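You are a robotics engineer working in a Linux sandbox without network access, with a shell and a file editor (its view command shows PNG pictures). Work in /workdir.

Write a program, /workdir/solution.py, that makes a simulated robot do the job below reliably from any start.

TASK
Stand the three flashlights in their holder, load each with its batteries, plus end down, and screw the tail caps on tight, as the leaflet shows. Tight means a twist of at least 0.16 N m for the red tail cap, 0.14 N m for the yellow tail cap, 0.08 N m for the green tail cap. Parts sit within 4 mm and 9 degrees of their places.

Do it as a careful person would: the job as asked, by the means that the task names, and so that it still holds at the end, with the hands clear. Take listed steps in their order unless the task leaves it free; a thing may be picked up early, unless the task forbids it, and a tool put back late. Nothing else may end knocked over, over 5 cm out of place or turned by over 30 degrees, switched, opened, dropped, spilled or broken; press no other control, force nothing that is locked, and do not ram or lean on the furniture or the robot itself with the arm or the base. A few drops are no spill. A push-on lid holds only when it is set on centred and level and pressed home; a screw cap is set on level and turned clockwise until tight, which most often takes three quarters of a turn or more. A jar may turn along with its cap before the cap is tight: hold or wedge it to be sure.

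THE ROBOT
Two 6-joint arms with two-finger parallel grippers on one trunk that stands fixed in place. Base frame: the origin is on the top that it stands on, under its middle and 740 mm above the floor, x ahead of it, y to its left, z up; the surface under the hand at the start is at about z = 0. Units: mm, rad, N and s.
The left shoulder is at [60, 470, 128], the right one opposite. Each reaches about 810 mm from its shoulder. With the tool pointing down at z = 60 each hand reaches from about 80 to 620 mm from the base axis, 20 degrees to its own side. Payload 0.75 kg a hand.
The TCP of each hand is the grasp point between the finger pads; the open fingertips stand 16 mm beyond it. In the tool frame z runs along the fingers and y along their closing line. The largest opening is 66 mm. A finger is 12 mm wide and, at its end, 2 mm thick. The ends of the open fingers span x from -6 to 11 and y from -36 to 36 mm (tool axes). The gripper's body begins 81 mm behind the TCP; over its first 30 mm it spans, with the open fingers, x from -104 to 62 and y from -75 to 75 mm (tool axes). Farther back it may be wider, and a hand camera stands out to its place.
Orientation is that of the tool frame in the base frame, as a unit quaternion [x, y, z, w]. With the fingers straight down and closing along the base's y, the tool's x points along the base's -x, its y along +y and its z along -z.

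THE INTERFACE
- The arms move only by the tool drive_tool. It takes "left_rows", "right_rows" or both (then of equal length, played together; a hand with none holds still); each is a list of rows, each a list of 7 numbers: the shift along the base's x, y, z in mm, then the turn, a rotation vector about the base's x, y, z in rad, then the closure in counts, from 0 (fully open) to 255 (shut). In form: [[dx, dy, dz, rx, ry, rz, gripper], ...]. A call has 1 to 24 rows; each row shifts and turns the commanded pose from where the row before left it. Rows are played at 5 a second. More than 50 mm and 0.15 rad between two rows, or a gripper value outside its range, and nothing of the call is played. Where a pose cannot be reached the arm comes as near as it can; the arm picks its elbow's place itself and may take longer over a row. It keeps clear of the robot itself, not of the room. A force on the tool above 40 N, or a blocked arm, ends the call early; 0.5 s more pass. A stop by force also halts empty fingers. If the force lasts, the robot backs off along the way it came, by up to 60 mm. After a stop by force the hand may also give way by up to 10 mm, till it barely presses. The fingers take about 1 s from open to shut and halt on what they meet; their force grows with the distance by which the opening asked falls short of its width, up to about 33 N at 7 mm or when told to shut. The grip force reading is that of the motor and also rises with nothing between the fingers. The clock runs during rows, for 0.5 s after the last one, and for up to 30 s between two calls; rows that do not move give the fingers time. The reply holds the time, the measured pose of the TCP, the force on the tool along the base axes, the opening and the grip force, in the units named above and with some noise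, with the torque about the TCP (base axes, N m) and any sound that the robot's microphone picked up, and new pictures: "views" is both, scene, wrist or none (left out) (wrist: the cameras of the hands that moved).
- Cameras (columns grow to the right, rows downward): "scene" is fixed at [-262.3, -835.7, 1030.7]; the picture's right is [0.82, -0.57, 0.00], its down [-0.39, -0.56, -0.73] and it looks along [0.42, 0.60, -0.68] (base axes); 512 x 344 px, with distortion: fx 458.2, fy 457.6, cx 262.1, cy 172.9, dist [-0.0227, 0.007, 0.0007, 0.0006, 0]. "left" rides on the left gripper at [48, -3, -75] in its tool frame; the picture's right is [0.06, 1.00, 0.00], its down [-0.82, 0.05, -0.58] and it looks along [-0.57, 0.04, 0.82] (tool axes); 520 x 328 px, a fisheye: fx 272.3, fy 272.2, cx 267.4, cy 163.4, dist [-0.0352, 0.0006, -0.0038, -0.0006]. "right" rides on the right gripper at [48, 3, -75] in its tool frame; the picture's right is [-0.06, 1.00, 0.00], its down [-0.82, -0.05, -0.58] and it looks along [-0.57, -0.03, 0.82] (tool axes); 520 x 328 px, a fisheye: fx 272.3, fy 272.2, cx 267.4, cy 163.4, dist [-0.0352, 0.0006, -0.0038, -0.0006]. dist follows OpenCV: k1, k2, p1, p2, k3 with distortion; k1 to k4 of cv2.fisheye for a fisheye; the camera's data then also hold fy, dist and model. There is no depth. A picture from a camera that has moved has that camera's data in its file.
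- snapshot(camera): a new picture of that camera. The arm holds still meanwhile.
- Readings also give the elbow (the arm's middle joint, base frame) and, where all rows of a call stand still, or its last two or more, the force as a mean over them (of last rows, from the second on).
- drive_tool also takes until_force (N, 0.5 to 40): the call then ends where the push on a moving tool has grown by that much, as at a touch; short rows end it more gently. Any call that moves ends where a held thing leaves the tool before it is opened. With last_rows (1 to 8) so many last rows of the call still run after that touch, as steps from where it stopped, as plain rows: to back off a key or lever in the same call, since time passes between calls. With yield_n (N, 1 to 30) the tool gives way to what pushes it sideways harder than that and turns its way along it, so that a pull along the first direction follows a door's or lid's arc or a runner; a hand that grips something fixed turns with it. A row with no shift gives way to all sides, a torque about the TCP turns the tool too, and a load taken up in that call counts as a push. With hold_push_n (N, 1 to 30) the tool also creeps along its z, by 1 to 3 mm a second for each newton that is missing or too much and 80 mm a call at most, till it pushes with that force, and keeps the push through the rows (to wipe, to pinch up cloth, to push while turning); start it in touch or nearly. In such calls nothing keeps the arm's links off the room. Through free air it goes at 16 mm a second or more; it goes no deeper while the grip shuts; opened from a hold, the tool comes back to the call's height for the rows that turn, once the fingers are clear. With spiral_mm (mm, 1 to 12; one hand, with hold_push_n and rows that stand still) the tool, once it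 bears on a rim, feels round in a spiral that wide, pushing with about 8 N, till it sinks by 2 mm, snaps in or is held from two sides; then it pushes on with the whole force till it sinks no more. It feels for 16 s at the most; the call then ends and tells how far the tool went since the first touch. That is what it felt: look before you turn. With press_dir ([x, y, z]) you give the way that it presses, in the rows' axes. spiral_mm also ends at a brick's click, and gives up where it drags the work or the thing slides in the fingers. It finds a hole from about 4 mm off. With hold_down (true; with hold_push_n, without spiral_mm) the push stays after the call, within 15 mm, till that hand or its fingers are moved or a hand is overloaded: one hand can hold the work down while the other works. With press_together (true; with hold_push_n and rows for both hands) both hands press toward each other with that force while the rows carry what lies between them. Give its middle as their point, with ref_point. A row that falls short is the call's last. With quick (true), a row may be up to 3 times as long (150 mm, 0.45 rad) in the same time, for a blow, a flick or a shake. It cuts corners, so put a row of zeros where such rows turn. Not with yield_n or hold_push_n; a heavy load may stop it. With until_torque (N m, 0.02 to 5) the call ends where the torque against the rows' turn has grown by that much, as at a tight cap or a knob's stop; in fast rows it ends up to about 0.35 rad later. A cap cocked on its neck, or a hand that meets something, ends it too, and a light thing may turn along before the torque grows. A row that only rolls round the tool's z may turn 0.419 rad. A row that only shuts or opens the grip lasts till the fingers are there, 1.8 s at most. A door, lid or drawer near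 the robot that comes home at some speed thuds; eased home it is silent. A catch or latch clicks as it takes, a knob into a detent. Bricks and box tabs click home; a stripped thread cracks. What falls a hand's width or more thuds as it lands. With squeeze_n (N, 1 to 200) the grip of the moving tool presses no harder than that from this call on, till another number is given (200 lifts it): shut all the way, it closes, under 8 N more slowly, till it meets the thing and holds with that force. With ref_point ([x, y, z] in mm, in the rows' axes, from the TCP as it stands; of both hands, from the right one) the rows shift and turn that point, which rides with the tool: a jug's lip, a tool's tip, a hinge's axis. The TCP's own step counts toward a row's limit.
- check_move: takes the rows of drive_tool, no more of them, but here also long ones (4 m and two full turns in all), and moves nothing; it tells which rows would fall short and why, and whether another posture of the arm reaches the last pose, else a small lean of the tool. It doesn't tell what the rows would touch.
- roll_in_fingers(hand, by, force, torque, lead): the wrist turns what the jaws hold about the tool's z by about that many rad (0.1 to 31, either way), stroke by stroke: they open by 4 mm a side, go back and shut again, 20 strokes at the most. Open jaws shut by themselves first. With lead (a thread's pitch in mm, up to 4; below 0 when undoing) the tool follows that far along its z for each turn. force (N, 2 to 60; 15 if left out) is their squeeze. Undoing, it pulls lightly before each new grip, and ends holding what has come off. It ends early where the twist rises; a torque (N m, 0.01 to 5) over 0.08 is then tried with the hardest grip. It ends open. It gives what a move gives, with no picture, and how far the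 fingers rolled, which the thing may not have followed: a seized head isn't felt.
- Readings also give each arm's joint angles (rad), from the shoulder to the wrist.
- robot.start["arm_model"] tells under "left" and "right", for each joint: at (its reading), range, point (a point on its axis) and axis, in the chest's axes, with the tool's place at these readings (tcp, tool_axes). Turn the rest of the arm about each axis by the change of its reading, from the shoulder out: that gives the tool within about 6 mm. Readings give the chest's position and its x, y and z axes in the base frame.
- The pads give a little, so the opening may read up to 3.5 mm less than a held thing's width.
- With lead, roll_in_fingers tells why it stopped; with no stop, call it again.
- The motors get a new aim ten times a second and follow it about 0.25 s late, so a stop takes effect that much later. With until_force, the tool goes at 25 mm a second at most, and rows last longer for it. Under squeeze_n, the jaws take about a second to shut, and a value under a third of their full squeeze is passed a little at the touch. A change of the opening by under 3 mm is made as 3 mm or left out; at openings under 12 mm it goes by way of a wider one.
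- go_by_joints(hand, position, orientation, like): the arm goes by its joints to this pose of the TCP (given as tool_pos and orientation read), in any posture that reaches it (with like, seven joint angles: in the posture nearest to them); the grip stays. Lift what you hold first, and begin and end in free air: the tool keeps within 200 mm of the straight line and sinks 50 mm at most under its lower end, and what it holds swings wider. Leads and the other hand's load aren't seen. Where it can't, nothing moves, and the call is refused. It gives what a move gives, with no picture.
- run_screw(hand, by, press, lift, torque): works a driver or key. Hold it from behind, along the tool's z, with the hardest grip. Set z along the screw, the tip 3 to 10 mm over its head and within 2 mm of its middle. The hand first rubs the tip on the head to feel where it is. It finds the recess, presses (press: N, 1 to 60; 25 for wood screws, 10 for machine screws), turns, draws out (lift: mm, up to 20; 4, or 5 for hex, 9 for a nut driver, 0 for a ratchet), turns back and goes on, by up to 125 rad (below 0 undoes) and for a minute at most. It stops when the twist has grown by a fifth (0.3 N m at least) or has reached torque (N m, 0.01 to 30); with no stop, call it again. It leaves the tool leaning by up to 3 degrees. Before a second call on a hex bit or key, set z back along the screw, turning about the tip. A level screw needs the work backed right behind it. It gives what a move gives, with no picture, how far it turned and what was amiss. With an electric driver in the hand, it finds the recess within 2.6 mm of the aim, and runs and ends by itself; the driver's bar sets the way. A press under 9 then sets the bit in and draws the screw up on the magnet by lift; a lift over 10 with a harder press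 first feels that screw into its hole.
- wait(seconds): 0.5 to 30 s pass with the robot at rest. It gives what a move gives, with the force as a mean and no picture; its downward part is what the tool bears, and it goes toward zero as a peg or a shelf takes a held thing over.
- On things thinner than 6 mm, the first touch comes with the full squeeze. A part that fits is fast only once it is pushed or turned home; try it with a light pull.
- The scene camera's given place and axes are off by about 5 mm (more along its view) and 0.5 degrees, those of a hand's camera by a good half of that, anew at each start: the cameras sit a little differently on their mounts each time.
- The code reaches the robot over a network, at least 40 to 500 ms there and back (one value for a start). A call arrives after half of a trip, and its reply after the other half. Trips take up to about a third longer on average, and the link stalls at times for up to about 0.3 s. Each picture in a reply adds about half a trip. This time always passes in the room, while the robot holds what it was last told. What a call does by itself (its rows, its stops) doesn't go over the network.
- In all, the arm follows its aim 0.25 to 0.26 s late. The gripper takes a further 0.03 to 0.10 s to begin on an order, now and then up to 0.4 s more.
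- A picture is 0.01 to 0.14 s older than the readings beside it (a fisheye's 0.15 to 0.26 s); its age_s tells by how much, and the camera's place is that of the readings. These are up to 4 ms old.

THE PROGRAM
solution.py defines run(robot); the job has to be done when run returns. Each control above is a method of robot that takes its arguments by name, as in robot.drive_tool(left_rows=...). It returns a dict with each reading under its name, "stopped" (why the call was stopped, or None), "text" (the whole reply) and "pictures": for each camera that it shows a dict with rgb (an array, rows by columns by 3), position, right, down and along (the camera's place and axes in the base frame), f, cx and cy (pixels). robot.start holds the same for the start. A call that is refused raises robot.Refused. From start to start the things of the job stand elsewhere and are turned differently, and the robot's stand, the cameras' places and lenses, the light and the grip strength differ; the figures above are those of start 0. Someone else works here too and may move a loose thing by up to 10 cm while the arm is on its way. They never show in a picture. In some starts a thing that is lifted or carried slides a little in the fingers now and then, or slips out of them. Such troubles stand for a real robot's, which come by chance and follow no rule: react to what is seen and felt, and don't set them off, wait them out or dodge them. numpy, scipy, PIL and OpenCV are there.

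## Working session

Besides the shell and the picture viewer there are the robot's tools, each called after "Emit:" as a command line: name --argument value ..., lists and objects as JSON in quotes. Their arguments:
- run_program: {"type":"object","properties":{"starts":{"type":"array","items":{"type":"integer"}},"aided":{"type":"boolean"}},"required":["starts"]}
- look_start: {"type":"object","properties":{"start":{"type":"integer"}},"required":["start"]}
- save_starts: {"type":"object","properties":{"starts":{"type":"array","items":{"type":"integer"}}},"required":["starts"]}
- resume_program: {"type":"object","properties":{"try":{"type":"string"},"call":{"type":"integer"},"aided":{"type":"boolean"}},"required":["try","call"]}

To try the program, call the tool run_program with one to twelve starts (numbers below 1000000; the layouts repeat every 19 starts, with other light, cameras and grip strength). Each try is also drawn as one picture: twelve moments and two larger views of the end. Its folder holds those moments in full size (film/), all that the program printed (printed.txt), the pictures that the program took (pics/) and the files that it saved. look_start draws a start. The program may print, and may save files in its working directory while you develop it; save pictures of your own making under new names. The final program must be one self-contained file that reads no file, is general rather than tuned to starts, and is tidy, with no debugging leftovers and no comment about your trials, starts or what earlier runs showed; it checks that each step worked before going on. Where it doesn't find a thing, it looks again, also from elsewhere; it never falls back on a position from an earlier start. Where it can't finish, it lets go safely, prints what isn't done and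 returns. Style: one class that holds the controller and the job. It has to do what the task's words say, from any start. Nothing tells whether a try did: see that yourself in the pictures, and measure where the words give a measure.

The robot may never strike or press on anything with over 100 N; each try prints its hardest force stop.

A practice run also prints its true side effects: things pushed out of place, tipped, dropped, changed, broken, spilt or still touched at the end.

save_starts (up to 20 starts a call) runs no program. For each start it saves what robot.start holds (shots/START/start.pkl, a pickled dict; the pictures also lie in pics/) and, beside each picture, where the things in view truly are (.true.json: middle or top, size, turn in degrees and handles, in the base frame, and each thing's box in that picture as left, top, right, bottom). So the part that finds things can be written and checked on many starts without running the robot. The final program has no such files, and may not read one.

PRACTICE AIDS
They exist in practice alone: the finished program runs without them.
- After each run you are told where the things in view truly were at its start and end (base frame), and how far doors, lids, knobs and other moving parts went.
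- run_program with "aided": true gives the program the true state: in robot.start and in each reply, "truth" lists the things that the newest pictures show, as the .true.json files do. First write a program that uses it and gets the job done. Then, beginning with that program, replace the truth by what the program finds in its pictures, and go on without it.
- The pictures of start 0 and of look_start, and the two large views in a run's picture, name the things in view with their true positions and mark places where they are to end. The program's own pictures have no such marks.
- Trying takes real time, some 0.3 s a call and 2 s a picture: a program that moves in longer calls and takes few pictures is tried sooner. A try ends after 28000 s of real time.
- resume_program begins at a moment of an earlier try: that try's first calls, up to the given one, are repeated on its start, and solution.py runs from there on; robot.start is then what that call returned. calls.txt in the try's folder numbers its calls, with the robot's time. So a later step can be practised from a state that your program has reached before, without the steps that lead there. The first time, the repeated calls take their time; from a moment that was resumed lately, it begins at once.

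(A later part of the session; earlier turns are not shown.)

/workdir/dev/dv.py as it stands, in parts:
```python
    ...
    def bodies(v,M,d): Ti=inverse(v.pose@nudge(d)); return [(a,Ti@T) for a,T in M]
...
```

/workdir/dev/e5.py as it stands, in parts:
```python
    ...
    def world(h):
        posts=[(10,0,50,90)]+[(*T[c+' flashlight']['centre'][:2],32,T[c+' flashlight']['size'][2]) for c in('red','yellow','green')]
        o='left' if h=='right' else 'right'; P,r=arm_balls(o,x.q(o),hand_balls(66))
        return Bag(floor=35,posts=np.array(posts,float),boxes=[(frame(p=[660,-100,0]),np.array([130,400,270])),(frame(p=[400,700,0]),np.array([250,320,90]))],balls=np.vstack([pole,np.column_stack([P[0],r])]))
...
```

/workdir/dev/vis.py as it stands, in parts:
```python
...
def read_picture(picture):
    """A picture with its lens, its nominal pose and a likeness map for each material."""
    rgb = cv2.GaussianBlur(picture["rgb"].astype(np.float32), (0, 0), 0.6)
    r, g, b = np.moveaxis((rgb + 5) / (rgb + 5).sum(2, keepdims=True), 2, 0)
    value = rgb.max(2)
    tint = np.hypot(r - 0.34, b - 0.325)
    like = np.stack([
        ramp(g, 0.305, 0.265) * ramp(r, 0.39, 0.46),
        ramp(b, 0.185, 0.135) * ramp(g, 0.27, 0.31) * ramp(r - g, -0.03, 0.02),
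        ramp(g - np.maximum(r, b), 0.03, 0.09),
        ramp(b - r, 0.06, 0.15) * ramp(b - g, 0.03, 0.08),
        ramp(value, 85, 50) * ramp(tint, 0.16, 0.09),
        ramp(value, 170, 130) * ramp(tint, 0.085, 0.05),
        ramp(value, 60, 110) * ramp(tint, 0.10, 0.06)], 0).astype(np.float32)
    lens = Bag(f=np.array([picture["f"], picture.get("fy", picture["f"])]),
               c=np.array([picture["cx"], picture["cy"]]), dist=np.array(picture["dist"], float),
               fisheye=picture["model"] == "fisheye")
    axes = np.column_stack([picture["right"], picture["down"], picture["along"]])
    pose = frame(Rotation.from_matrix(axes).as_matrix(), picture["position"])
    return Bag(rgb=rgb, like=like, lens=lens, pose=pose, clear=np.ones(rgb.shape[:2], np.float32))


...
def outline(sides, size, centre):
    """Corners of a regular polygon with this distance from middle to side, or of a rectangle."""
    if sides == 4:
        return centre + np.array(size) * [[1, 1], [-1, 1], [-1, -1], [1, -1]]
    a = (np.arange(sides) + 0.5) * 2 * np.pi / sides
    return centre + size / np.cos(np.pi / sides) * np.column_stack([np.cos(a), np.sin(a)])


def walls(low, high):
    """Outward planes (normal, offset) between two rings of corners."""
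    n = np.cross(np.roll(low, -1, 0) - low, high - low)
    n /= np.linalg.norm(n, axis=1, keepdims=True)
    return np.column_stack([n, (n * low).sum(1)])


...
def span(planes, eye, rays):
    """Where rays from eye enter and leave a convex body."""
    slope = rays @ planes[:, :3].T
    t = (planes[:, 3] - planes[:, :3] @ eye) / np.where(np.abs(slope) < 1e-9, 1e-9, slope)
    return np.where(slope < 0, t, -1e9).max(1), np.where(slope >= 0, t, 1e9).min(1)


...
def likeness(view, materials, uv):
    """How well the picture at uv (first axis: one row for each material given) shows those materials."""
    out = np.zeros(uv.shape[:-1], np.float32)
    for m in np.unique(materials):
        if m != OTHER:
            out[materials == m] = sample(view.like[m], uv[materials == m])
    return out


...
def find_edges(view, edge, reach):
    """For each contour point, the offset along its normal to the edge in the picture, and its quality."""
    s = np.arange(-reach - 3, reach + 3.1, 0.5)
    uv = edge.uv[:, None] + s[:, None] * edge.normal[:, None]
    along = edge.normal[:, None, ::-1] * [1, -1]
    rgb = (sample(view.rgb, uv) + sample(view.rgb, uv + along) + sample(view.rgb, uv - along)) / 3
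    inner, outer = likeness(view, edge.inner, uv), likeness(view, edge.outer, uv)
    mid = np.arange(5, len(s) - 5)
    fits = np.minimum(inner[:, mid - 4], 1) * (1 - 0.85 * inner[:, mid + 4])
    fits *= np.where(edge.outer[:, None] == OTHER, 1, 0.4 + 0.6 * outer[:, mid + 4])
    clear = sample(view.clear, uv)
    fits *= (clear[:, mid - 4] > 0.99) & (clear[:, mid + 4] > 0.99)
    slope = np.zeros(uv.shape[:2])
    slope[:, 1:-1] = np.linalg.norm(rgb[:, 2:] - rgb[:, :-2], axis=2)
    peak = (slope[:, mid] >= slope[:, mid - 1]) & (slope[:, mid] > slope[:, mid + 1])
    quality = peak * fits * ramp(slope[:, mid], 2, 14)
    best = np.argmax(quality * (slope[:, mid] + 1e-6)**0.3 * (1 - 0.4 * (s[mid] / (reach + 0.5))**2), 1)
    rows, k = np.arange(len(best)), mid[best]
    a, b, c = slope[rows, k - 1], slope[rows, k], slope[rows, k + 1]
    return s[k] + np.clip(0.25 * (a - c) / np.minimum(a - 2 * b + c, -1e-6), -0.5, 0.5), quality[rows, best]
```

View /workdir/v/lay.png

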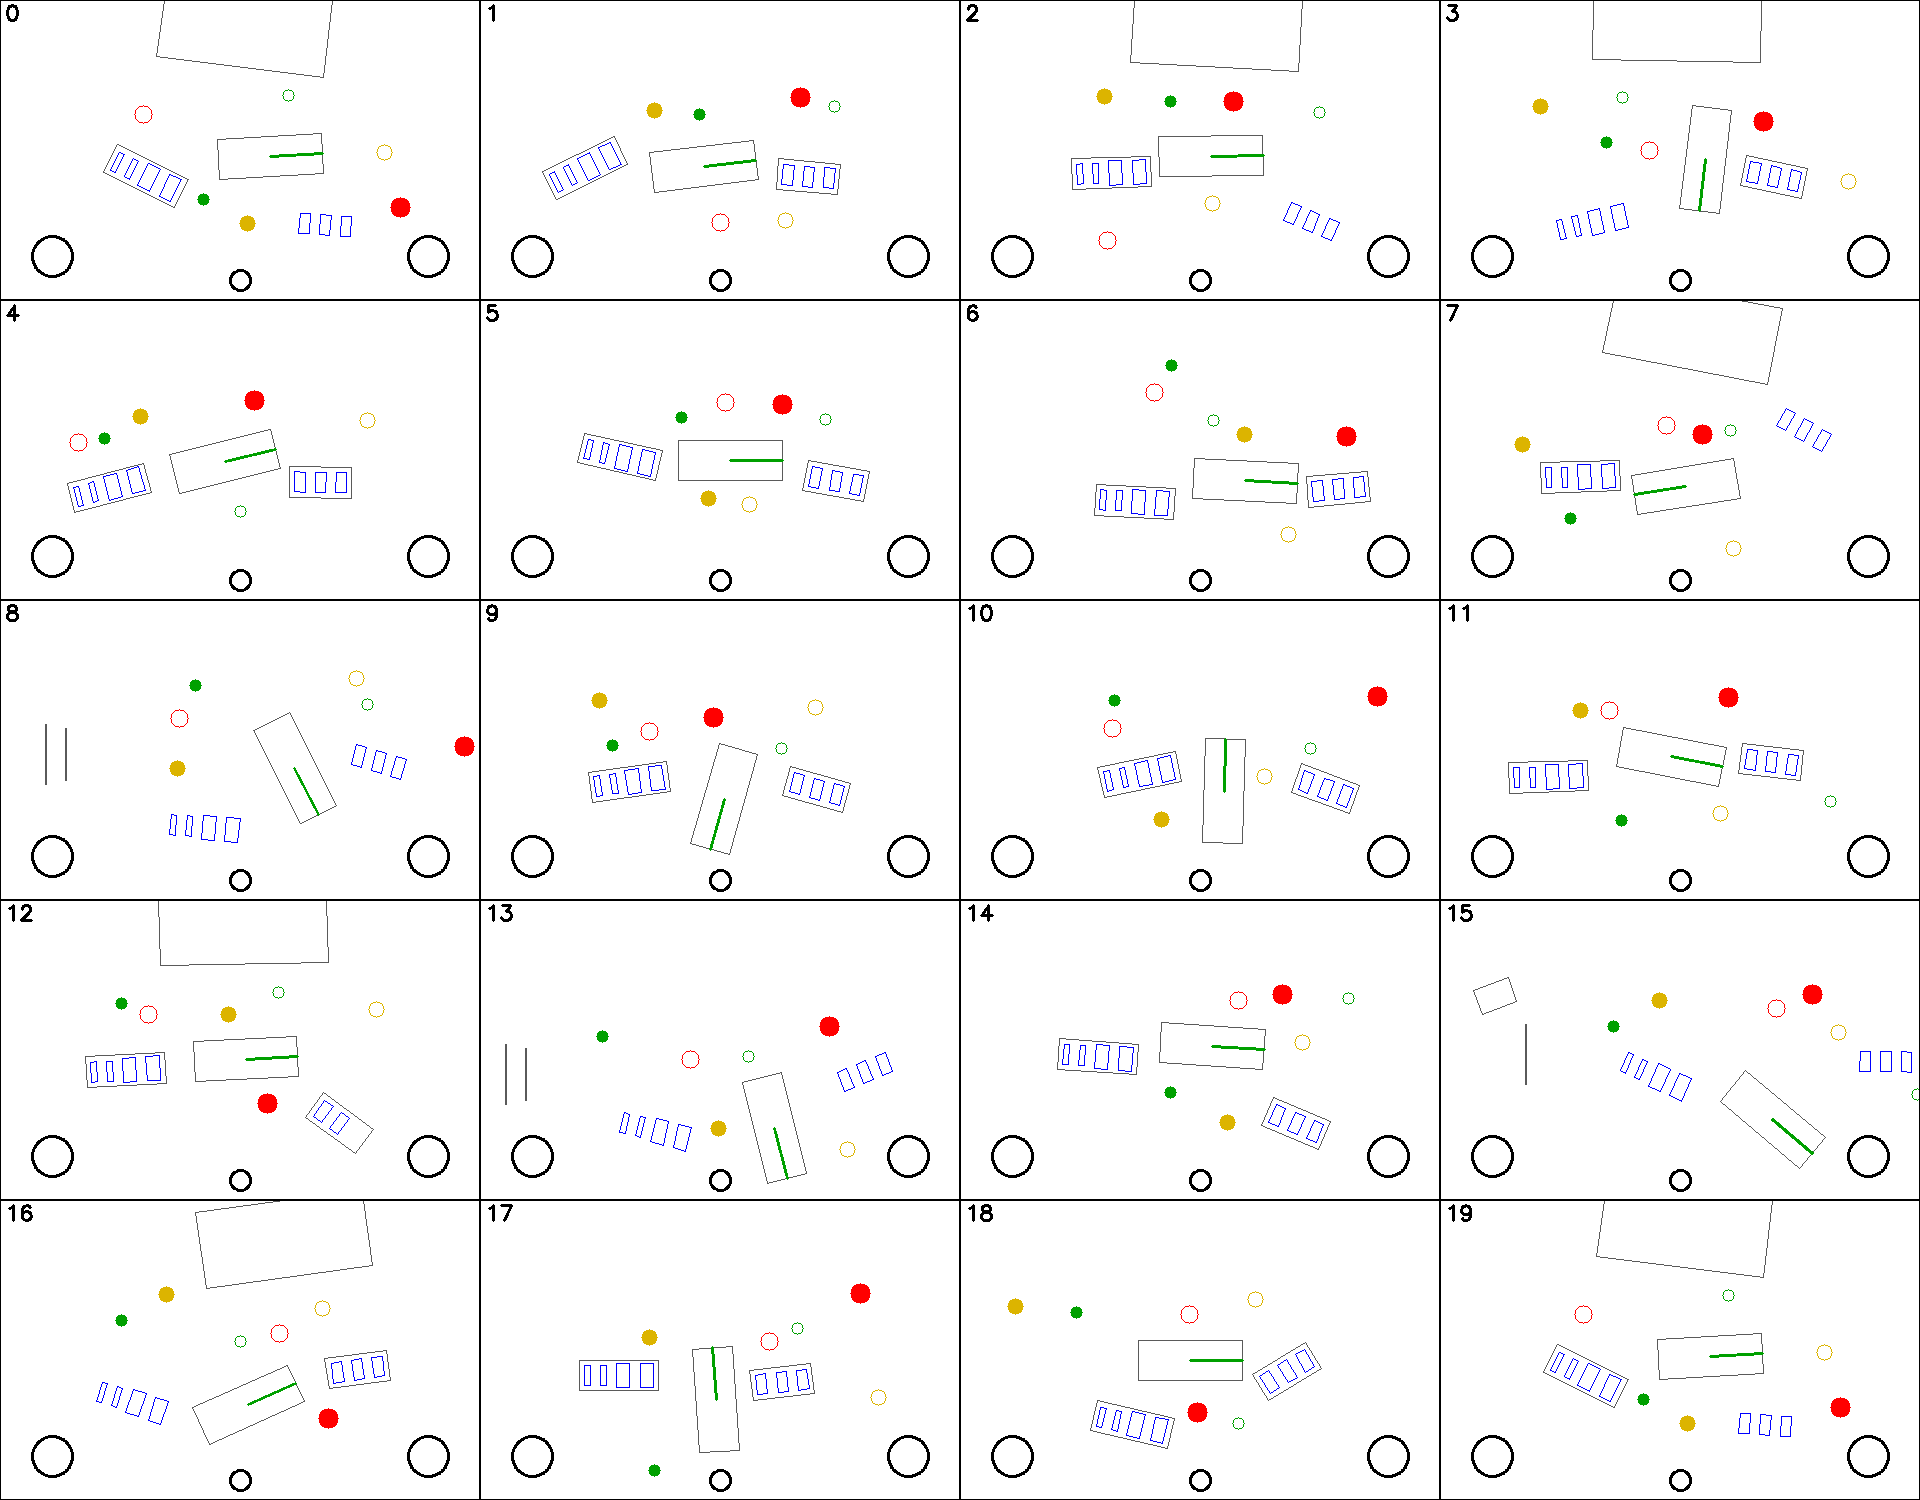

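```bash
mkdir -p /workdir/src && cd /workdir && cat > src/a_head.py <<'E'
"""Stands three flashlights in their holder, loads their cells and screws their tail caps on.

The hand cameras do the sensing. Outline models of the parts are fitted to the pictures, and one
Kalman filter keeps the poses of all parts together with the errors of the arms and camera mounts.
Lengths are in mm, angles in rad; a pose is a 4 x 4 matrix. Each loose part has its origin at the
end that goes in first, and its z axis points up once it is in place.
"""
from types import SimpleNamespace as Bag

import cv2
import numpy as np
from scipy import ndimage
from scipy.sparse.csgraph import dijkstra
from scipy.spatial.transform import Rotation

HANDS = ("left", "right")
OTHER_HAND = {"left": "right", "right": "left"}
SIDE = {"left": 1, "right": -1}
UP = np.array([0.0, 0, 1])

RED, YELLOW, GREEN, BLUE, BLACK, SLATE, PALE, OTHER = range(8)
KITS = [
    Bag(name="red", colour=RED, socket=-85.5, flat=26, height=168, tube=22.2, thread=20.45, bore=17.7,
        cap=24.5, twist=0.16, cell="D", cells=2, cell_radius=16.4, cell_length=61, band=15.3),
    Bag(name="yellow", colour=YELLOW, socket=5.0, flat=22, height=196, tube=18.5, thread=16.6, bore=13.75,
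        cap=20.5, twist=0.14, cell="C", cells=3, cell_radius=12.8, cell_length=50, band=12.7),
    Bag(name="green", colour=GREEN, socket=88.5, flat=15, height=147, tube=12.6, thread=10.5, bore=7.95,
        cap=15.0, twist=0.08, cell="AA", cells=2, cell_radius=7.0, cell_length=50, band=12.3)]
PLATE_TOP, SOCKET_TOP, SOCKET_Y = 9.7, 28.0, 4.0
CAP_HEIGHT, THREAD_LENGTH, REST_LIFT = 24.0, 10.0, 5.2

SHOULDER = {"left": np.array([60.0, 470, 128]), "right": np.array([60.0, -470, 128])}
UPPER_ARM, FOREARM, HAND = np.array([59.55, 0, 300]), 300.0, 199.7
TOOL_AXES = np.array([[0, 0, 1.0], [0, 1, 0], [-1, 0, 0]])
Q_LOW = np.array([-2.9, -1.72, 0.34, -2.93, 0.16, -2.95])
Q_HIGH = np.array([2.9, 1.16, 2.98, 2.93, 2.13, 2.95])
Q_WEIGHT = np.array([450, 400, 300, 170, 200, 90.0])
FULL_OPENING = 66.0
FINGER = np.array([[-28.8, 7.7, -60], [-1.0, 0, 15.8], [9.1, 0.26, 16.5], [19.7, 27.0, -40]])
POLE = np.array([[*p, 26] for p in np.linspace([20, 0, 50], [-160, 0, 600], 20)] + [[10, 0, 45, 62]])
MAP_LOW, MAP_STEP, MAP_SHAPE = np.array([-200.0, -800, 0]), 10.0, (100, 160, 40)


class Mishap(Exception):
    """A step did not work out; the text tells what was found."""
E
cat > src/b_geom.py <<'E'


# ---------------------------------------------------------------- rigid motions

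def frame(R=np.eye(3), p=(0, 0, 0)):
    T = np.eye(4)
    T[:3, :3], T[:3, 3] = R, p
    return T


def shift(x, y, z):
    return frame(p=(x, y, z))


def inverse(T):
    return frame(T[:3, :3].T, -T[:3, :3].T @ T[:3, 3])


def apply(T, points):
    return points @ T[:3, :3].T + T[:3, 3]


def nudge(d):
    """The rigid motion of a shift d[:3] and a rotation vector d[3:]."""
    return frame(cv2.Rodrigues(np.array(d[3:], float))[0], d[:3])


def rotation_vector(R):
    return Rotation.from_matrix(R).as_rotvec()


def adjoint(T):
    """Carries a small motion (shift, turn) from the frame T into its parent frame."""
    R = T[:3, :3]
    return np.block([[R, np.cross(T[:3, 3], R.T).T], [np.zeros((3, 3)), R]])


def turn(axis, angle):
    """Rotation matrices about x (0), y (1) or z (2), for one angle or many."""
    angle = np.asarray(angle, float)
    R = np.zeros(angle.shape + (3, 3))
    i, j = (axis + 1) % 3, (axis + 2) % 3
    R[..., axis, axis] = 1
    R[..., i, i] = R[..., j, j] = np.cos(angle)
    R[..., j, i], R[..., i, j] = np.sin(angle), -np.sin(angle)
    return R


def spin(angle):
    return frame(turn(2, angle))


def circle(count):
    return np.arange(count) * 2 * np.pi / count


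def unit(v):
    return v / (np.linalg.norm(v, axis=-1, keepdims=True) + 1e-12)


def ramp(x, low, high):
    return np.clip((x - low) / (high - low), 0, 1)
E
cat > src/c_arm.py <<'E'


# ---------------------------------------------------------------- arms and free space

def chain(hand, q):
    """Elbow, wrist, tool point, and the axes of base, forearm and tool, for one or many postures."""
    q = np.asarray(q, float)
    base = turn(2, q[..., 0])
    elbow = SHOULDER[hand] + base @ turn(1, q[..., 1]) @ UPPER_ARM
    forearm = base @ turn(1, q[..., 1] + q[..., 2] - np.pi / 2) @ turn(0, q[..., 3])
    wrist = elbow + FOREARM * forearm[..., 0]
    tool = forearm @ turn(1, q[..., 4]) @ turn(0, q[..., 5]) @ TOOL_AXES
    return Bag(elbow=elbow, wrist=wrist, tcp=wrist + HAND * tool[..., 2], base=base, forearm=forearm, tool=tool)


def forward(hand, q):
    links = chain(hand, q)
    return frame(links.tool, links.tcp)


def backward(hand, T, slack=0.0):
    """The elbow-up posture that puts the tool at T, or None."""
    w = T[:3, 3] - HAND * T[:3, 2] - SHOULDER[hand]
    out, far, upper = np.hypot(w[0], w[1]), np.linalg.norm(w), np.linalg.norm(UPPER_ARM)
    if not 60 < far < upper + FOREARM:
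        return None
    lean = np.arctan2(out, w[2]) - np.arccos((upper**2 + far**2 - FOREARM**2) / (2 * upper * far))
    pitch = np.arctan2(upper * np.cos(lean) - w[2], out - upper * np.sin(lean))
    swing, lift = np.arctan2(w[1], w[0]), lean - np.arctan2(UPPER_ARM[0], UPPER_ARM[2])
    M = (turn(2, swing) @ turn(1, pitch)).T @ T[:3, :3] @ TOOL_AXES.T
    q = np.array([swing, lift, pitch - lift + np.pi / 2, np.arctan2(M[1, 0], -M[2, 0]),
                  np.arccos(np.clip(M[0, 0], -1, 1)), np.arctan2(M[0, 1], M[0, 2])])
    return q if np.all(q > Q_LOW - slack) and np.all(q < Q_HIGH + slack) else None


def joint_motions(hand, q):
    """The small motion (shift, turn) in the base frame that each joint gives the tool, as columns."""
    links = chain(hand, q)
    axes = np.array([UP, links.base[:, 1], links.base[:, 1], links.forearm[:, 0], links.forearm[:, 1], links.tool[:, 2]])
    points = np.array([SHOULDER[hand], SHOULDER[hand], links.elbow, links.wrist, links.wrist, links.wrist])
    return np.vstack([np.cross(points, axes).T, axes.T])


def aim(heading, tilt=0.0, roll=0.0):
    """Tool axes with the fingers leaning by tilt toward heading; at roll 0 the camera is behind them."""
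    return turn(2, heading) @ turn(1, np.pi / 2 - tilt) @ turn(0, roll) @ TOOL_AXES


def viewpoint(point, distance, heading, tilt, roll=0.0):
    """The tool pose whose camera sees a point at this distance, just beyond the fingertips."""
    R = aim(heading, tilt, roll)
    return frame(R, point - R @ (np.array([48, 0, -75]) + distance * np.array([-0.29, 0, 0.957])))


def hand_balls(opening):
    """Balls (x, y, z, radius) in the tool frame that cover the gripper."""
    finger = [(0, 14, 2), (8, 14, 2), (-2, 4, 4.5), (8, 4, 4.5), (-5, -12, 8), (10, -12, 8), (-11, -30, 11),
              (2, -30, 11), (16, -30, 11), (-19, -52, 14), (2, -52, 14), (24, -52, 14), (-14, -72, 13), (19, -72, 13)]
    balls = [(x, side * (opening / 2 + 0.85 * r), z, r) for x, z, r in finger for side in (-1, 1)]
    balls += [(x, y, -95, 17) for x in (-14, 14) for y in (-60, -30, 0, 30, 60)]
    return np.array(balls + [(45, -14, -96, 19), (45, 14, -96, 19), (46, 0, -77, 12), (-80, 0, -104, 31),
                             (-45, 0, -120, 24), (0, 0, -130, 38), (0, 0, -165, 35), (0, 0, -200, 37)], float)


def load_balls(thing, pose):
    """Balls that cover a part which has this pose in the tool frame."""
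    r, length = thing.radius, thing.length
    balls = [(0, 0, z, min(r, length / 2)) for z in np.linspace(min(r, length / 2), max(length - r, length / 2), 6)]
    balls += [((r - 5) * np.cos(a), (r - 5) * np.sin(a), z, 5) for a in circle(6) for z in (5, length - 5)]
    balls = np.array(balls)
    return np.column_stack([apply(pose, balls[:, :3]), balls[:, 3]])


def arm_balls(hand, q, on_tool):
    """Middles (postures, balls, 3) and radii of the balls of a hand and its arm."""
    links = chain(hand, np.atleast_2d(q))
    t = np.linspace(0, 1, 8, endpoint=False)[:, None]
    fore = links.elbow[:, None] + t * (links.wrist - links.elbow)[:, None]
    upper = links.elbow[:, None] + t[1:6] * (SHOULDER[hand] - links.elbow)[:, None]
    tool = links.tcp[:, None] + on_tool[:, :3] @ links.tool.transpose(0, 2, 1)
    return np.concatenate([tool, fore, upper], 1), np.concatenate([on_tool[:, 3], [36] * 8, [48] * 5])


def gaps(P, world):
    """The distance of points from the nearest thing of the world."""
    cell = np.moveaxis((P - MAP_LOW) / MAP_STEP, -1, 0)
    gap = ndimage.map_coordinates(world.field, cell, order=1, mode="nearest")
    gap = np.minimum(gap + np.maximum(cell[2] - MAP_SHAPE[2] + 1, 0) * MAP_STEP, P[..., 2] - world.floor)
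    for T, half in world.blocks:
        local = np.abs(apply(inverse(T), P))
        d = (local if len(half) == 3 else np.stack([np.hypot(local[..., 0], local[..., 1]), local[..., 2]], -1)) - half
        gap = np.minimum(gap, np.linalg.norm(np.maximum(d, 0), axis=-1) + np.minimum(d.max(-1), 0))
    B = world.balls[:, :3]
    squares = (P**2).sum(-1)[..., None] - 2 * P @ B.T + (B**2).sum(1)
    return np.minimum(gap, (np.sqrt(np.maximum(squares, 0)) - world.balls[:, 3]).min(-1))


def clearance(hand, q, on_tool, world):
    """For each posture and each ball of the arm, its gap to the world and to the arm's own column."""
    P, radius = arm_balls(hand, q, on_tool)
    gap, count = gaps(P, world), len(on_tool)
    column = np.clip(P[:, :count], SHOULDER[hand] * [1, 1, 0], SHOULDER[hand] + 60 * UP)
    gap[:, :count] = np.minimum(gap[:, :count], np.linalg.norm(P[:, :count] - column, axis=-1) - 75)
    return gap - radius


def find_path(hand, start, goal, on_tool, world, rng, upright=None):
    """Postures from start to goal that keep clear of the world, or None.

    Where upright is given, that direction of the tool frame keeps pointing about upward.
    """
    ends = np.array([start, goal])
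    end_gap = clearance(hand, ends, on_tool, world)

    def fine(q, margin):
        away = np.linalg.norm((q[:, None] - ends) * Q_WEIGHT, axis=2)
        needed = np.minimum(margin, (end_gap - 1.5 + 0.15 * away[..., None]).min(1))
        good = (clearance(hand, q, on_tool, world) >= needed).all(1)
        return good if upright is None else good & (chain(hand, q).tool[:, 2] @ upright > 0.8)

    def free(a, b, margin):
        return fine(np.linspace(a, b, 2 + int(np.linalg.norm((b - a) * Q_WEIGHT) / 14)), margin).all()

    for margin, count, spread in ((36, 160, 0.8), (26, 260, 1.0), (17, 400, 1.3), (10, 500, 1.3)):
        if free(start, goal, margin):
            return ends
        t = np.clip(rng.uniform(-0.25, 1.25, (3 * count, 1)), 0, 1)
        noise = rng.normal(size=(3 * count, 6)) * [0.25, 0.3, 0.3, 0.1, 0.15, 0.4] - [0, 0.2, 0, 0, 0, 0]
        noise *= spread * rng.uniform(0.1, 1.3, (3 * count, 1))
        noise[:, 4] -= (noise[:, 1] + noise[:, 2]) * rng.uniform(0.3 if upright is None else 0.8, 1, 3 * count)
        nodes = np.clip(start + t * (goal - start) + noise, Q_LOW, Q_HIGH)
        nodes = np.vstack([ends, nodes[fine(nodes, margin)][:count]])
        cost = np.linalg.norm((nodes[:, None] - nodes) * Q_WEIGHT, axis=2)
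        cost, checked = cost + cost**2 / 1500 + 30, set()
        for _ in range(250):
            before = dijkstra(cost, indices=0, return_predecessors=True)[1]
            route = [1]
            while route[-1] > 0:
                route.append(before[route[-1]])
            if route[-1] < 0:
                break
            for a, b in zip(route, route[1:]):
                if (a, b) not in checked and not free(nodes[a], nodes[b], margin):
                    cost[a, b] = cost[b, a] = 0
                    break
                checked.add((a, b))
            else:
                path, rest = [start], list(nodes[route[-2::-1]])
                while rest:
                    k = next(k for k in range(len(rest) - 1, -1, -1) if k == 0 or free(path[-1], rest[k], margin))
                    path, rest = path + [rest[k]], rest[k + 1:]
                return np.array(path)
    return None


def pace(hand, corners, step):
    """Postures along a path, one for each row, at most step mm apart and slower at its corners."""
    rows = []
    for a, b in zip(corners, corners[1:]):
        fine = np.linspace(a, b, 60)
        links = chain(hand, fine)
        turned = np.linalg.norm(np.diff(links.tool, axis=0), axis=(1, 2)) / np.sqrt(2)
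        moved = np.maximum(np.linalg.norm(np.diff(links.tcp, axis=0), axis=1), np.abs(b - a).max() / 59 * 200)
        way = np.concatenate([[0], np.cumsum(np.maximum(moved / step, turned / (step * 0.003)) + 1e-9)])
        count = int(np.ceil(way[-1])) + 2
        speed = np.minimum(np.minimum(np.arange(count) + 1, count - np.arange(count)) / 3, 1)
        t = np.interp(np.cumsum(speed) / speed.sum() * way[-1], way, np.linspace(0, 1, 60))
        rows += list(a + t[:, None] * (b - a))
    return rows
E
cat > src/d_vis.py <<'E'


# ---------------------------------------------------------------- pictures

def project(lens, P):
    """Pixels of points in the frame of a fisheye camera."""
    r, k = np.hypot(P[..., 0], P[..., 1]) + 1e-9, lens.dist
    t = np.minimum(np.arctan2(r, P[..., 2]), 1.4)
    s = t * (1 + t**2 * (k[0] + t**2 * (k[1] + t**2 * (k[2] + t**2 * k[3])))) / r
    return P[..., :2] * s[..., None] * lens.f + lens.c


def unproject(lens, uv):
    """Unit rays of pixels."""
    xy, k = (uv - lens.c) / lens.f, lens.dist
    t = d = np.linalg.norm(xy, axis=-1) + 1e-9
    for _ in range(6):
        t = np.minimum(d / (1 + t**2 * (k[0] + t**2 * (k[1] + t**2 * (k[2] + t**2 * k[3])))), 1.5)
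    return np.concatenate([xy * (np.sin(t) / d)[..., None], np.cos(t)[..., None]], -1)


def read_picture(picture):
    """A picture with its lens, its given pose and a likeness map for each material and for the table."""
    rgb = cv2.GaussianBlur(picture["rgb"].astype(np.float32), (0, 0), 0.6)
    r, g, b = np.moveaxis((rgb + 5) / (rgb + 5).sum(2, keepdims=True), 2, 0)
    value, tint = rgb.max(2), np.hypot(r - 0.34, b - 0.325)
    like = np.stack([
        ramp(g, 0.305, 0.265) * ramp(r, 0.39, 0.46),
        ramp(b, 0.185, 0.135) * ramp(g, 0.27, 0.31) * ramp(r - g, -0.03, 0.02),
        ramp(g - r, 0.0, 0.06) * ramp(g - b, 0.03, 0.08),
        ramp(b - r, 0.06, 0.15) * ramp(b - g, 0.03, 0.08),
        np.maximum(ramp(value, 85, 50) * ramp(tint, 0.16, 0.09), ramp(value, 50, 30)),
        ramp(value, 170, 130) * ramp(tint, 0.085, 0.05),
        ramp(value, 60, 110) * ramp(tint, 0.10, 0.06)], 0).astype(np.float32)
    wood = ramp(r - b, 0.09, 0.13) * ramp(r - g, 0.03, 0.06) * ramp(g, 0.28, 0.30) * ramp(b, 0.13, 0.16)
    lens = Bag(f=np.array([picture["f"], picture["fy"]]), c=np.array([picture["cx"], picture["cy"]]),
               dist=np.array(picture["dist"], float))
    axes = np.column_stack([picture["right"], picture["down"], picture["along"]])
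    pose = frame(Rotation.from_matrix(axes).as_matrix(), picture["position"])
    return Bag(rgb=rgb, like=like, wood=wood.astype(np.float32), lens=lens, pose=pose)


def clear_of_fingers(view, mount, opening):
    """The pixels that show the room: 1 there, 0 on the fingers and outside the lens's circle."""
    rows, columns = view.wood.shape
    hidden = np.ones((rows, columns), np.uint8)
    cv2.circle(hidden, tuple(int(c) for c in view.lens.c), int(0.96 * view.lens.f[0]), 0, -1)
    hidden[[0, -1]] = hidden[:, [0, -1]] = 1
    a, b, c, d = FINGER + [0, opening / 2, 0]
    corners = [a + [0, 90, -40], a + [0, 0, -40], a, b, c, c + 0.8 * (d - c), d + [4, 0, 0], d + [4, 90, 0]]
    line = np.vstack([np.linspace(p, q, 8) for p, q in zip(corners, corners[1:] + corners[:1])])
    for side in (-1, 1):
        cv2.fillPoly(hidden, [project(view.lens, apply(inverse(mount), line * [1, side, 1])).astype(np.int32)], 1)
    return 1 - cv2.dilate(hidden, np.ones((5, 5), np.uint8)).astype(np.float32)


def sample(image, uv):
    flat = uv.reshape(-1, 2).astype(np.float32)
    pad = 256 - len(flat) % 256
    grid = np.concatenate([flat, np.zeros((pad, 2), np.float32)]).reshape(-1, 256, 2)
    out = cv2.remap(image, grid, None, cv2.INTER_LINEAR, borderMode=cv2.BORDER_CONSTANT)
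    return out.reshape(-1, *image.shape[2:])[:len(flat)].reshape(uv.shape[:-1] + image.shape[2:])


# ---------------------------------------------------------------- models of the parts

def walls(low, high):
    """Outward planes (normal, offset) between two rings of corners."""
    n = unit(np.cross(np.roll(low, -1, 0) - low, high - low))
    return np.column_stack([n, (n * low).sum(1)])


def solid(material, sides, z0, z1, size0, size1=None, centre=(0, 0), bore=None, trust=1.0):
    """An upright prism or cone (sides 0: round); a size is the distance from its middle to a side."""
    centre, size1 = np.array(centre, float), size0 if size1 is None else size1

    def ring(size, z):
        count = sides or 40
        a = circle(count) + np.pi / count
        xy = centre + np.array(size) / np.cos(np.pi / count) * np.column_stack([np.cos(a), np.sin(a)])
        return np.column_stack([xy, np.full(count, z)])

    def lines(a, b, count):
        t = (np.arange(count)[:, None, None] + 0.5) / count
        return (a + t * (b - a)).reshape(-1, 3), np.tile(b - a, (count, 1))

    rings = [ring(size0, z0), ring(size1, z1)] + ([ring(bore[0], z0), ring(bore[1], z1)] if bore else [])
    edges = [lines(r, np.roll(r, -1, 0), {0: 1, 4: 20, 6: 7}[sides]) for r in rings]
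    if sides == 6:
        edges.append(lines(rings[0], rings[1], 4))
    return Bag(material=material, sides=sides, z=(z0, z1), size=(size0, size1), centre=centre, trust=trust,
               planes=np.vstack([walls(rings[0], rings[1]), [0, 0, -1, -z0], [0, 0, 1, z1]]),
               bore=walls(rings[2], rings[3]) if bore else None,
               points=np.vstack([e[0] for e in edges]), tangents=np.vstack([e[1] for e in edges]))


def make_things():
    """The holder, and for each kit its flashlight, cells and cap."""
    def thing(name, kind, kit, colour, radius, length, anchor, parts):
        return Bag(name=name, kind=kind, kit=kit, colour=colour, radius=radius, length=length, parts=parts,
                   anchor=np.array(anchor, float), pose=None, last_place=None, hand=None, placed=False, misses=0)

    parts = [solid(SLATE, 4, 2.3, PLATE_TOP, (130, 50))]
    for k in KITS:
        bore, at = k.flat + 0.85, (k.socket, SOCKET_Y)
        parts += [solid(k.colour, 6, PLATE_TOP, SOCKET_TOP - 1.7, bore + 4, centre=at, bore=(bore, bore)),
                  solid(k.colour, 6, SOCKET_TOP - 1.7, SOCKET_TOP, bore + 4, centre=at, bore=(bore, bore + 1.5))]
    things = [thing("holder", "holder", None, YELLOW, 140, SOCKET_TOP, (KITS[1].socket, SOCKET_Y, 22), parts)]
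    for k in KITS:
        neck, lip = k.height - THREAD_LENGTH, k.height - 1.4
        things.append(thing(f"{k.name} flashlight", "light", k, k.colour, k.flat * 1.1, k.height, (0, 0, k.height * 0.55), [
            solid(BLACK, 6, 0, 21.5, k.flat), solid(k.colour, 0, 21.5, 41, k.flat - 0.6, k.tube),
            solid(k.colour, 0, 41, neck, k.tube), solid(PALE, 0, neck, lip, k.thread),
            solid(PALE, 0, lip, k.height, k.thread, k.thread - 0.2, bore=(k.bore, k.bore + 1.3)),
            solid(BLACK, 0, lip - 1, lip + 0.02, k.bore)]))
        things.append(thing(f"{k.name} tail cap", "cap", k, k.colour, k.cap, CAP_HEIGHT, (0, 0, CAP_HEIGHT / 2), [
            solid(k.colour, 0, 0, CAP_HEIGHT - 2, k.cap), solid(k.colour, 0, CAP_HEIGHT - 2, CAP_HEIGHT, k.cap, k.cap - 1.4)]))
        r, end = k.cell_radius, k.cell_length
        for n in range(k.cells):
            things.append(thing(f"{k.cell} cell {n + 1}", "cell", k, BLUE, r, end, (0, 0, (k.band + end) / 2), [
                solid(PALE, 0, 1.6, k.band, r), solid(BLUE, 0, k.band, k.band + 4, r),
                solid(BLUE, 0, k.band + 4, end - 5, r, trust=0.2), solid(BLUE, 0, end - 5, end - 0.1, r),
                solid(PALE, 0, end - 0.1, end, r - 0.8)]))
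    for index, one in enumerate(things):
        one.index = index
        one.slot = slice(36 + 6 * index, 42 + 6 * index)
    return things


def middle(thing, pose):
    return apply(pose, UP * thing.length / 2)


def stances(thing, fallen):
    """The poses in which a thing may rest on the table; after a fall there are more of them."""
    if thing.kind == "holder":
        return [spin(a) for a in circle(60)]
    standing = [spin(a) for a in circle(24)[:4 if thing.kind == "light" else 1]]
    height = thing.kit.flat if thing.kind == "light" else thing.radius
    slope = np.arctan((thing.kit.flat - thing.kit.tube) / thing.length) if thing.kind == "light" else 0
    lying = [spin(a) @ frame(turn(1, np.pi / 2 + slope), UP * height) for a in circle(48 if thing.kind == "light" else 24)]
    if not fallen:
        return lying if thing.kind == "cell" else standing
    return standing + lying + [frame(turn(0, np.pi), UP * thing.length)]


# ---------------------------------------------------------------- fitting models to pictures

def span(planes, eye, rays):
    """Where rays from eye enter and leave a convex body."""
    slope = rays @ planes[:, :3].T
    t = (planes[:, 3] - planes[:, :3] @ eye) / np.where(np.abs(slope) < 1e-9, 1e-9, slope)
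    return np.where(slope < 0, t, -1e9).max(1), np.where(slope >= 0, t, 1e9).min(1)


def cast(bodies, rays):
    """Depth, material and body number along camera rays; a body is a thing and its pose in the camera."""
    depth, material, owner = np.full(len(rays), 1e9), np.full(len(rays), OTHER), np.full(len(rays), -1)
    for number, (thing, T) in enumerate(bodies):
        centre = middle(thing, T)
        near = np.flatnonzero(centre @ centre - (rays @ centre)**2 < thing.radius**2 + thing.length**2 / 4 + 60)
        eye, local = inverse(T)[:3, 3], rays[near] @ T[:3, :3]
        for part in thing.parts if len(near) else []:
            enter, leave = span(part.planes, eye, local)
            if part.bore is not None:
                a, b = span(part.bore, eye, local)
                enter = np.where((a <= enter) & (enter < b), b, enter)
            hit = (enter < leave) & (enter > 0) & (enter < depth[near])
            depth[near[hit]], material[near[hit]], owner[near[hit]] = enter[hit], part.material, number
    return depth, material, owner


def edge_points(parts, eye):
    """Points, tangents and trust of all edges of a body, and of its round parts' outlines seen from eye."""
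    edges = [(p.points, p.tangents, np.ones(len(p.points))) for p in parts]
    for p in parts:
        length = p.z[1] - p.z[0]
        if p.sides == 0 and length > 3:
            d, slope = eye[:2] - p.centre, (p.size[1] - p.size[0]) / length
            half = np.arccos(np.clip((p.size[0] + slope * (eye[2] - p.z[0])) / np.hypot(*d), -1, 1))
            count = 4 if length < 9 else 10 if length < 32 else 26
            t = (np.arange(count)[:, None] + 0.5) / count
            for a in np.arctan2(d[1], d[0]) + np.array([half, -half]):
                low, high = (np.array([*(p.centre + s * np.array([np.cos(a), np.sin(a)])), z]) for s, z in zip(p.size, p.z))
                edges.append((low + t * (high - low), np.tile(high - low, (count, 1)), np.full(count, p.trust)))
    return [np.concatenate(column) for column in zip(*edges)]


def image_normals(lens, T, points, tangents):
    uv = project(lens, apply(T, points))
    return uv, unit(project(lens, apply(T, points + 0.01 * tangents)) - uv)[:, ::-1] * [1, -1]


def contour(view, thing, T, others=()):
    """The visible edges of a thing that part two materials, with normals from the inner to the outer."""
    points, tangents, trust = edge_points(thing.parts, inverse(T)[:3, 3])
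    uv, normal = image_normals(view.lens, T, points, tangents)
    inside = sample(view.clear, uv) > 0.99
    points, trust, uv, normal = points[inside], trust[inside], uv[inside], normal[inside]
    far = np.linalg.norm(apply(T, points), axis=1)
    rays = unproject(view.lens, uv + np.array([-2.0, -0.5, 0.5, 2.0])[:, None, None] * normal).reshape(-1, 3)
    depth, material, owner = (a.reshape(4, -1) for a in cast([(thing, T), *others], rays))
    swap = np.where((owner[1] == 0) & (owner[2] == 0), material[1] > material[2], owner[2] == 0)
    inner, outer = np.where(swap, material[2], material[1]), np.where(swap, material[1], material[2])
    good = ((inner != outer) & (material[0] == material[1]) & (material[2] == material[3])
            & (depth[1:3].min(0) > far - 4 - far / 25) & (owner[1:3] == 0).any(0)
            & ((owner[1:3] <= 0) | (depth[1:3] > far - 1)).all(0)
            & ~((np.minimum(inner, outer) == BLACK) & (np.maximum(inner, outer) == SLATE)))
    return Bag(points=points[good], uv=uv[good], normal=np.where(swap[:, None], -normal, normal)[good],
               inner=inner[good], outer=outer[good], trust=trust[good], share=inside.mean())


def likeness(view, materials, uv):
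    """How well the picture at uv (first axis: one row for each material given) shows those materials."""
    out = np.zeros(uv.shape[:-1], np.float32)
    for m in np.unique(materials):
        if m != OTHER:
            out[materials == m] = sample(view.like[m], uv[materials == m])
    return out


def match(view, edge, shifts):
    """How well a contour lies on the picture at each of these shifts, from 0 to 1."""
    some = slice(None, None, max(1, len(edge.uv) // 90))
    uv, n, inner = edge.uv[some, None] + shifts, edge.normal[some, None], edge.inner[some]
    weight = np.where(inner <= BLUE, 1.0, 0.4)
    return weight @ (likeness(view, inner, uv - 2 * n) - likeness(view, inner, uv + 2 * n)) / weight.sum()


def shift_grid(reach):
    axis = np.arange(-(reach // 2), reach // 2 + 1) * 2.0
    return np.stack(np.meshgrid(axis, axis), -1).reshape(-1, 2)


def find_edges(view, edge, reach):
    """For each contour point, the offset along its normal to the edge in the picture, and its quality."""
    s = np.arange(-reach - 3, reach + 3.1, 0.5)
    uv = edge.uv[:, None] + s[:, None] * edge.normal[:, None]
    along = edge.normal[:, None, ::-1] * [1, -1]
    rgb = (sample(view.rgb, uv) + sample(view.rgb, uv + along) + sample(view.rgb, uv - along)) / 3
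    inner, outer = likeness(view, edge.inner, uv), likeness(view, edge.outer, uv)
    mid, clear = np.arange(5, len(s) - 5), sample(view.clear, uv) > 0.99
    fits = inner[:, mid - 4] * (1 - 0.85 * inner[:, mid + 4]) * clear[:, mid - 4] * clear[:, mid + 4]
    fits *= np.where(edge.outer[:, None] == OTHER, 1, 0.4 + 0.6 * outer[:, mid + 4])
    slope = np.zeros(uv.shape[:2])
    slope[:, 1:-1] = np.linalg.norm(rgb[:, 2:] - rgb[:, :-2], axis=2)
    peak = (slope[:, mid] >= slope[:, mid - 1]) & (slope[:, mid] > slope[:, mid + 1])
    quality = peak * fits * ramp(slope[:, mid], 2, 14)
    best = np.argmax(quality * (slope[:, mid] + 1e-6)**0.3 * (1 - 0.4 * (s[mid] / (reach + 0.5))**2), 1)
    rows, k = np.arange(len(best)), mid[best]
    a, b, c = slope[rows, k - 1], slope[rows, k], slope[rows, k + 1]
    return s[k] + np.clip(0.25 * (a - c) / np.minimum(a - 2 * b + c, -1e-6), -0.5, 0.5), quality[rows, best]


def pixel_motions(lens, T, points):
    """How the pixels of a body's points move with a small motion of the body: (points, 2, 6)."""
    P = apply(T, points)
    by_shift = np.stack([(project(lens, P + 0.01 * axis) - project(lens, P)) / 0.01 for axis in T[:3, :3].T], -1)
    return np.concatenate([by_shift, np.cross(points[:, None], by_shift)], -1)


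def fit(view, outline, T, spread):
    """Fits a body to a picture, from its expected pose T in the camera and that pose's covariance.

    outline gives the body's contour at a pose. The result holds the small motion to the pose found,
    what the picture alone tells of it (info, pull) and the share of the contour that it bears out.
    """
    edge, d = outline(T), np.zeros(6)
    if len(edge.uv) < 20:
        return None
    J = pixel_motions(view.lens, T, edge.points)
    whole = J.mean(0)
    doubt = whole @ spread @ whole.T + np.eye(2)
    if np.trace(doubt) > 6:
        shifts = shift_grid(min(3.2 * np.sqrt(np.linalg.eigvalsh(doubt)[1]), 50))
        score = match(view, edge, shifts) - 0.015 * ((shifts @ np.linalg.inv(doubt)) * shifts).sum(1)
        d = spread @ whole.T @ np.linalg.solve(doubt, shifts[np.argmax(score)])
    warp = np.sqrt(np.einsum("nij,jk,nik->n", J - whole, spread, J - whole).max())
    prior = np.linalg.inv(spread)
    for reach in (12, 9, 6, 4, 3, 2)[0 if warp > 4 else 2 if warp > 1.5 else 3:]:
        now = T @ nudge(d)
        edge = outline(now)
        if len(edge.uv) < 20:
            return None
        offset, quality = find_edges(view, edge, reach)
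        J = np.einsum("ni,nij->nj", edge.normal, pixel_motions(view.lens, now, edge.points))
        target, left = J @ d + offset, offset
        for scale in reach / np.array([1.5, 2.5, 3, 3, 3]):
            weight = edge.trust * quality * (quality > 0.1) / (1 + (left / scale)**2)**2 * min(1, 50 / len(offset)) / 0.4**2
            info, pull = J.T @ (weight[:, None] * J), J.T @ (weight * target)
            d = np.linalg.solve(info + prior, pull)
            left = target - J @ d
    counts = edge.trust * np.where(edge.inner == PALE, 0.3, 1)
    borne = (quality > 0.15) & (np.abs(left) < 1.0)
    return Bag(motion=d, pose=T @ nudge(d), info=info, pull=pull, edge=edge, borne=borne,
               support=counts @ borne / counts.sum(), count=borne.sum(), surprise=d @ prior @ d)


def finger_contour(view, T):
    """The edges of the fully open fingers, for the tool's pose T in the camera."""
    a, b, c, d = FINGER + [0, FULL_OPENING / 2, 0]
    points, tangents = [], []
    for p, q, t in ((a, b, np.linspace(0.1, 0.97, 24)), (b, c, np.linspace(0.2, 0.8, 8)), (c, d, np.linspace(0.04, 0.7, 16))):
        for side in (-1, 1):
            points.append((p + t[:, None] * (q - p)) * [1, side, 1])
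            tangents.append(np.tile((q - p) * [side, 1, side], (len(t), 1)))
    points = np.vstack(points)
    uv, normal = image_normals(view.lens, T, points, np.vstack(tangents))
    return Bag(points=points, uv=uv, normal=normal, inner=np.full(len(uv), BLACK),
               outer=np.full(len(uv), OTHER), trust=np.ones(len(uv)))


def spread_on_table(thing, pose, place, heading, height=0.4, lean=0.004):
    """The covariance, in its own frame, of the pose of a thing that rests on something level."""
    to_body = adjoint(inverse(pose) @ shift(*middle(thing, pose)[:2], pose[2, 3]))
    return to_body @ np.diag(np.array([place, place, height, lean, lean, heading])**2) @ to_body.T


def colour_share(view, thing, T, others):
    """The mean likeness of the pixels that a thing's coloured faces should fill."""
    uv = project(view.lens, apply(T, np.vstack([p.points for p in thing.parts])))
    low, high = uv.min(0), uv.max(0)
    uv = np.stack(np.meshgrid(*np.linspace(low, high, 26).T), -1).reshape(-1, 2)
    uv = uv[sample(view.clear, uv) > 0.99]
    _, material, owner = cast([(thing, T), *others], unproject(view.lens, uv))
    mine = (owner == 0) & (material <= BLUE)
    return likeness(view, material[mine], uv[mine]).mean() if mine.sum() > 5 else 0.0


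def detect(view, camera, thing, others, fallen=False, near=None):
    """Poses (score, pose in the base frame) where a picture shows such a thing; others are known bodies."""
    mask = (view.like[thing.colour] > 0.5) & (view.clear > 0.99)
    pixels = np.argwhere(mask)[:, ::-1].astype(float)
    _, material, _ = cast(others, unproject(view.lens, pixels))
    mask[mask] = material != thing.colour
    mask = cv2.morphologyEx(mask.astype(np.uint8), cv2.MORPH_CLOSE, np.ones((3, 3), np.uint8))
    count, _, stats, centres = cv2.connectedComponentsWithStats(mask)
    found, poses = [], stances(thing, fallen)

    def under(pixel, pose):
        """The pose moved over the table so that the thing's anchor is seen at that pixel."""
        ray, anchor = camera[:3, :3] @ unproject(view.lens, pixel), apply(pose, thing.anchor)
        return shift(*(camera[:3, 3] + ray * (anchor[2] - camera[2, 3]) / min(ray[2], -0.05) - anchor)) @ pose

    for blob in range(1, count):
        anchor = apply(under(centres[blob], poses[0]), thing.anchor)
        scale = view.lens.f[0] / np.linalg.norm(anchor - camera[:3, 3])
        area = 900 if thing.kind == "holder" else 2 * thing.radius * thing.length * (0.5 if thing.kind == "light" else 0.75)
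        if (not 0.25 < stats[blob, 4] / (area * scale**2) < 5 or stats[blob, 4] < 25 or scale < 0.38
                or near is not None and np.linalg.norm(anchor[:2] - near[:2]) > 190):
            continue
        shifts, tries = shift_grid(min(4 + 0.3 * stats[blob, 2:4].max(), 30)), []
        for pose in poses:
            edge = contour(view, thing, inverse(camera) @ under(centres[blob], pose))
            if len(edge.uv) >= 20:
                score = match(view, edge, shifts)
                tries.append((score.max(), under(centres[blob] + shifts[np.argmax(score)], pose)))
        for score, pose in sorted(tries, key=lambda t: -t[0])[:2]:
            result = score > 0.25 and fit(view, lambda T: contour(view, thing, T, others), inverse(camera) @ pose,
                                          spread_on_table(thing, pose, 2 / scale, 0.15, 4, 0.025))
            if result and result.edge.share > 0.7:
                score = result.support * ramp(colour_share(view, thing, result.pose, others), 0.2, 0.8)
                if score > 0.55:
                    found.append((score + 0.05 * min(scale, 1), camera @ result.pose))
    return found
E
```

```text
(no output)
```

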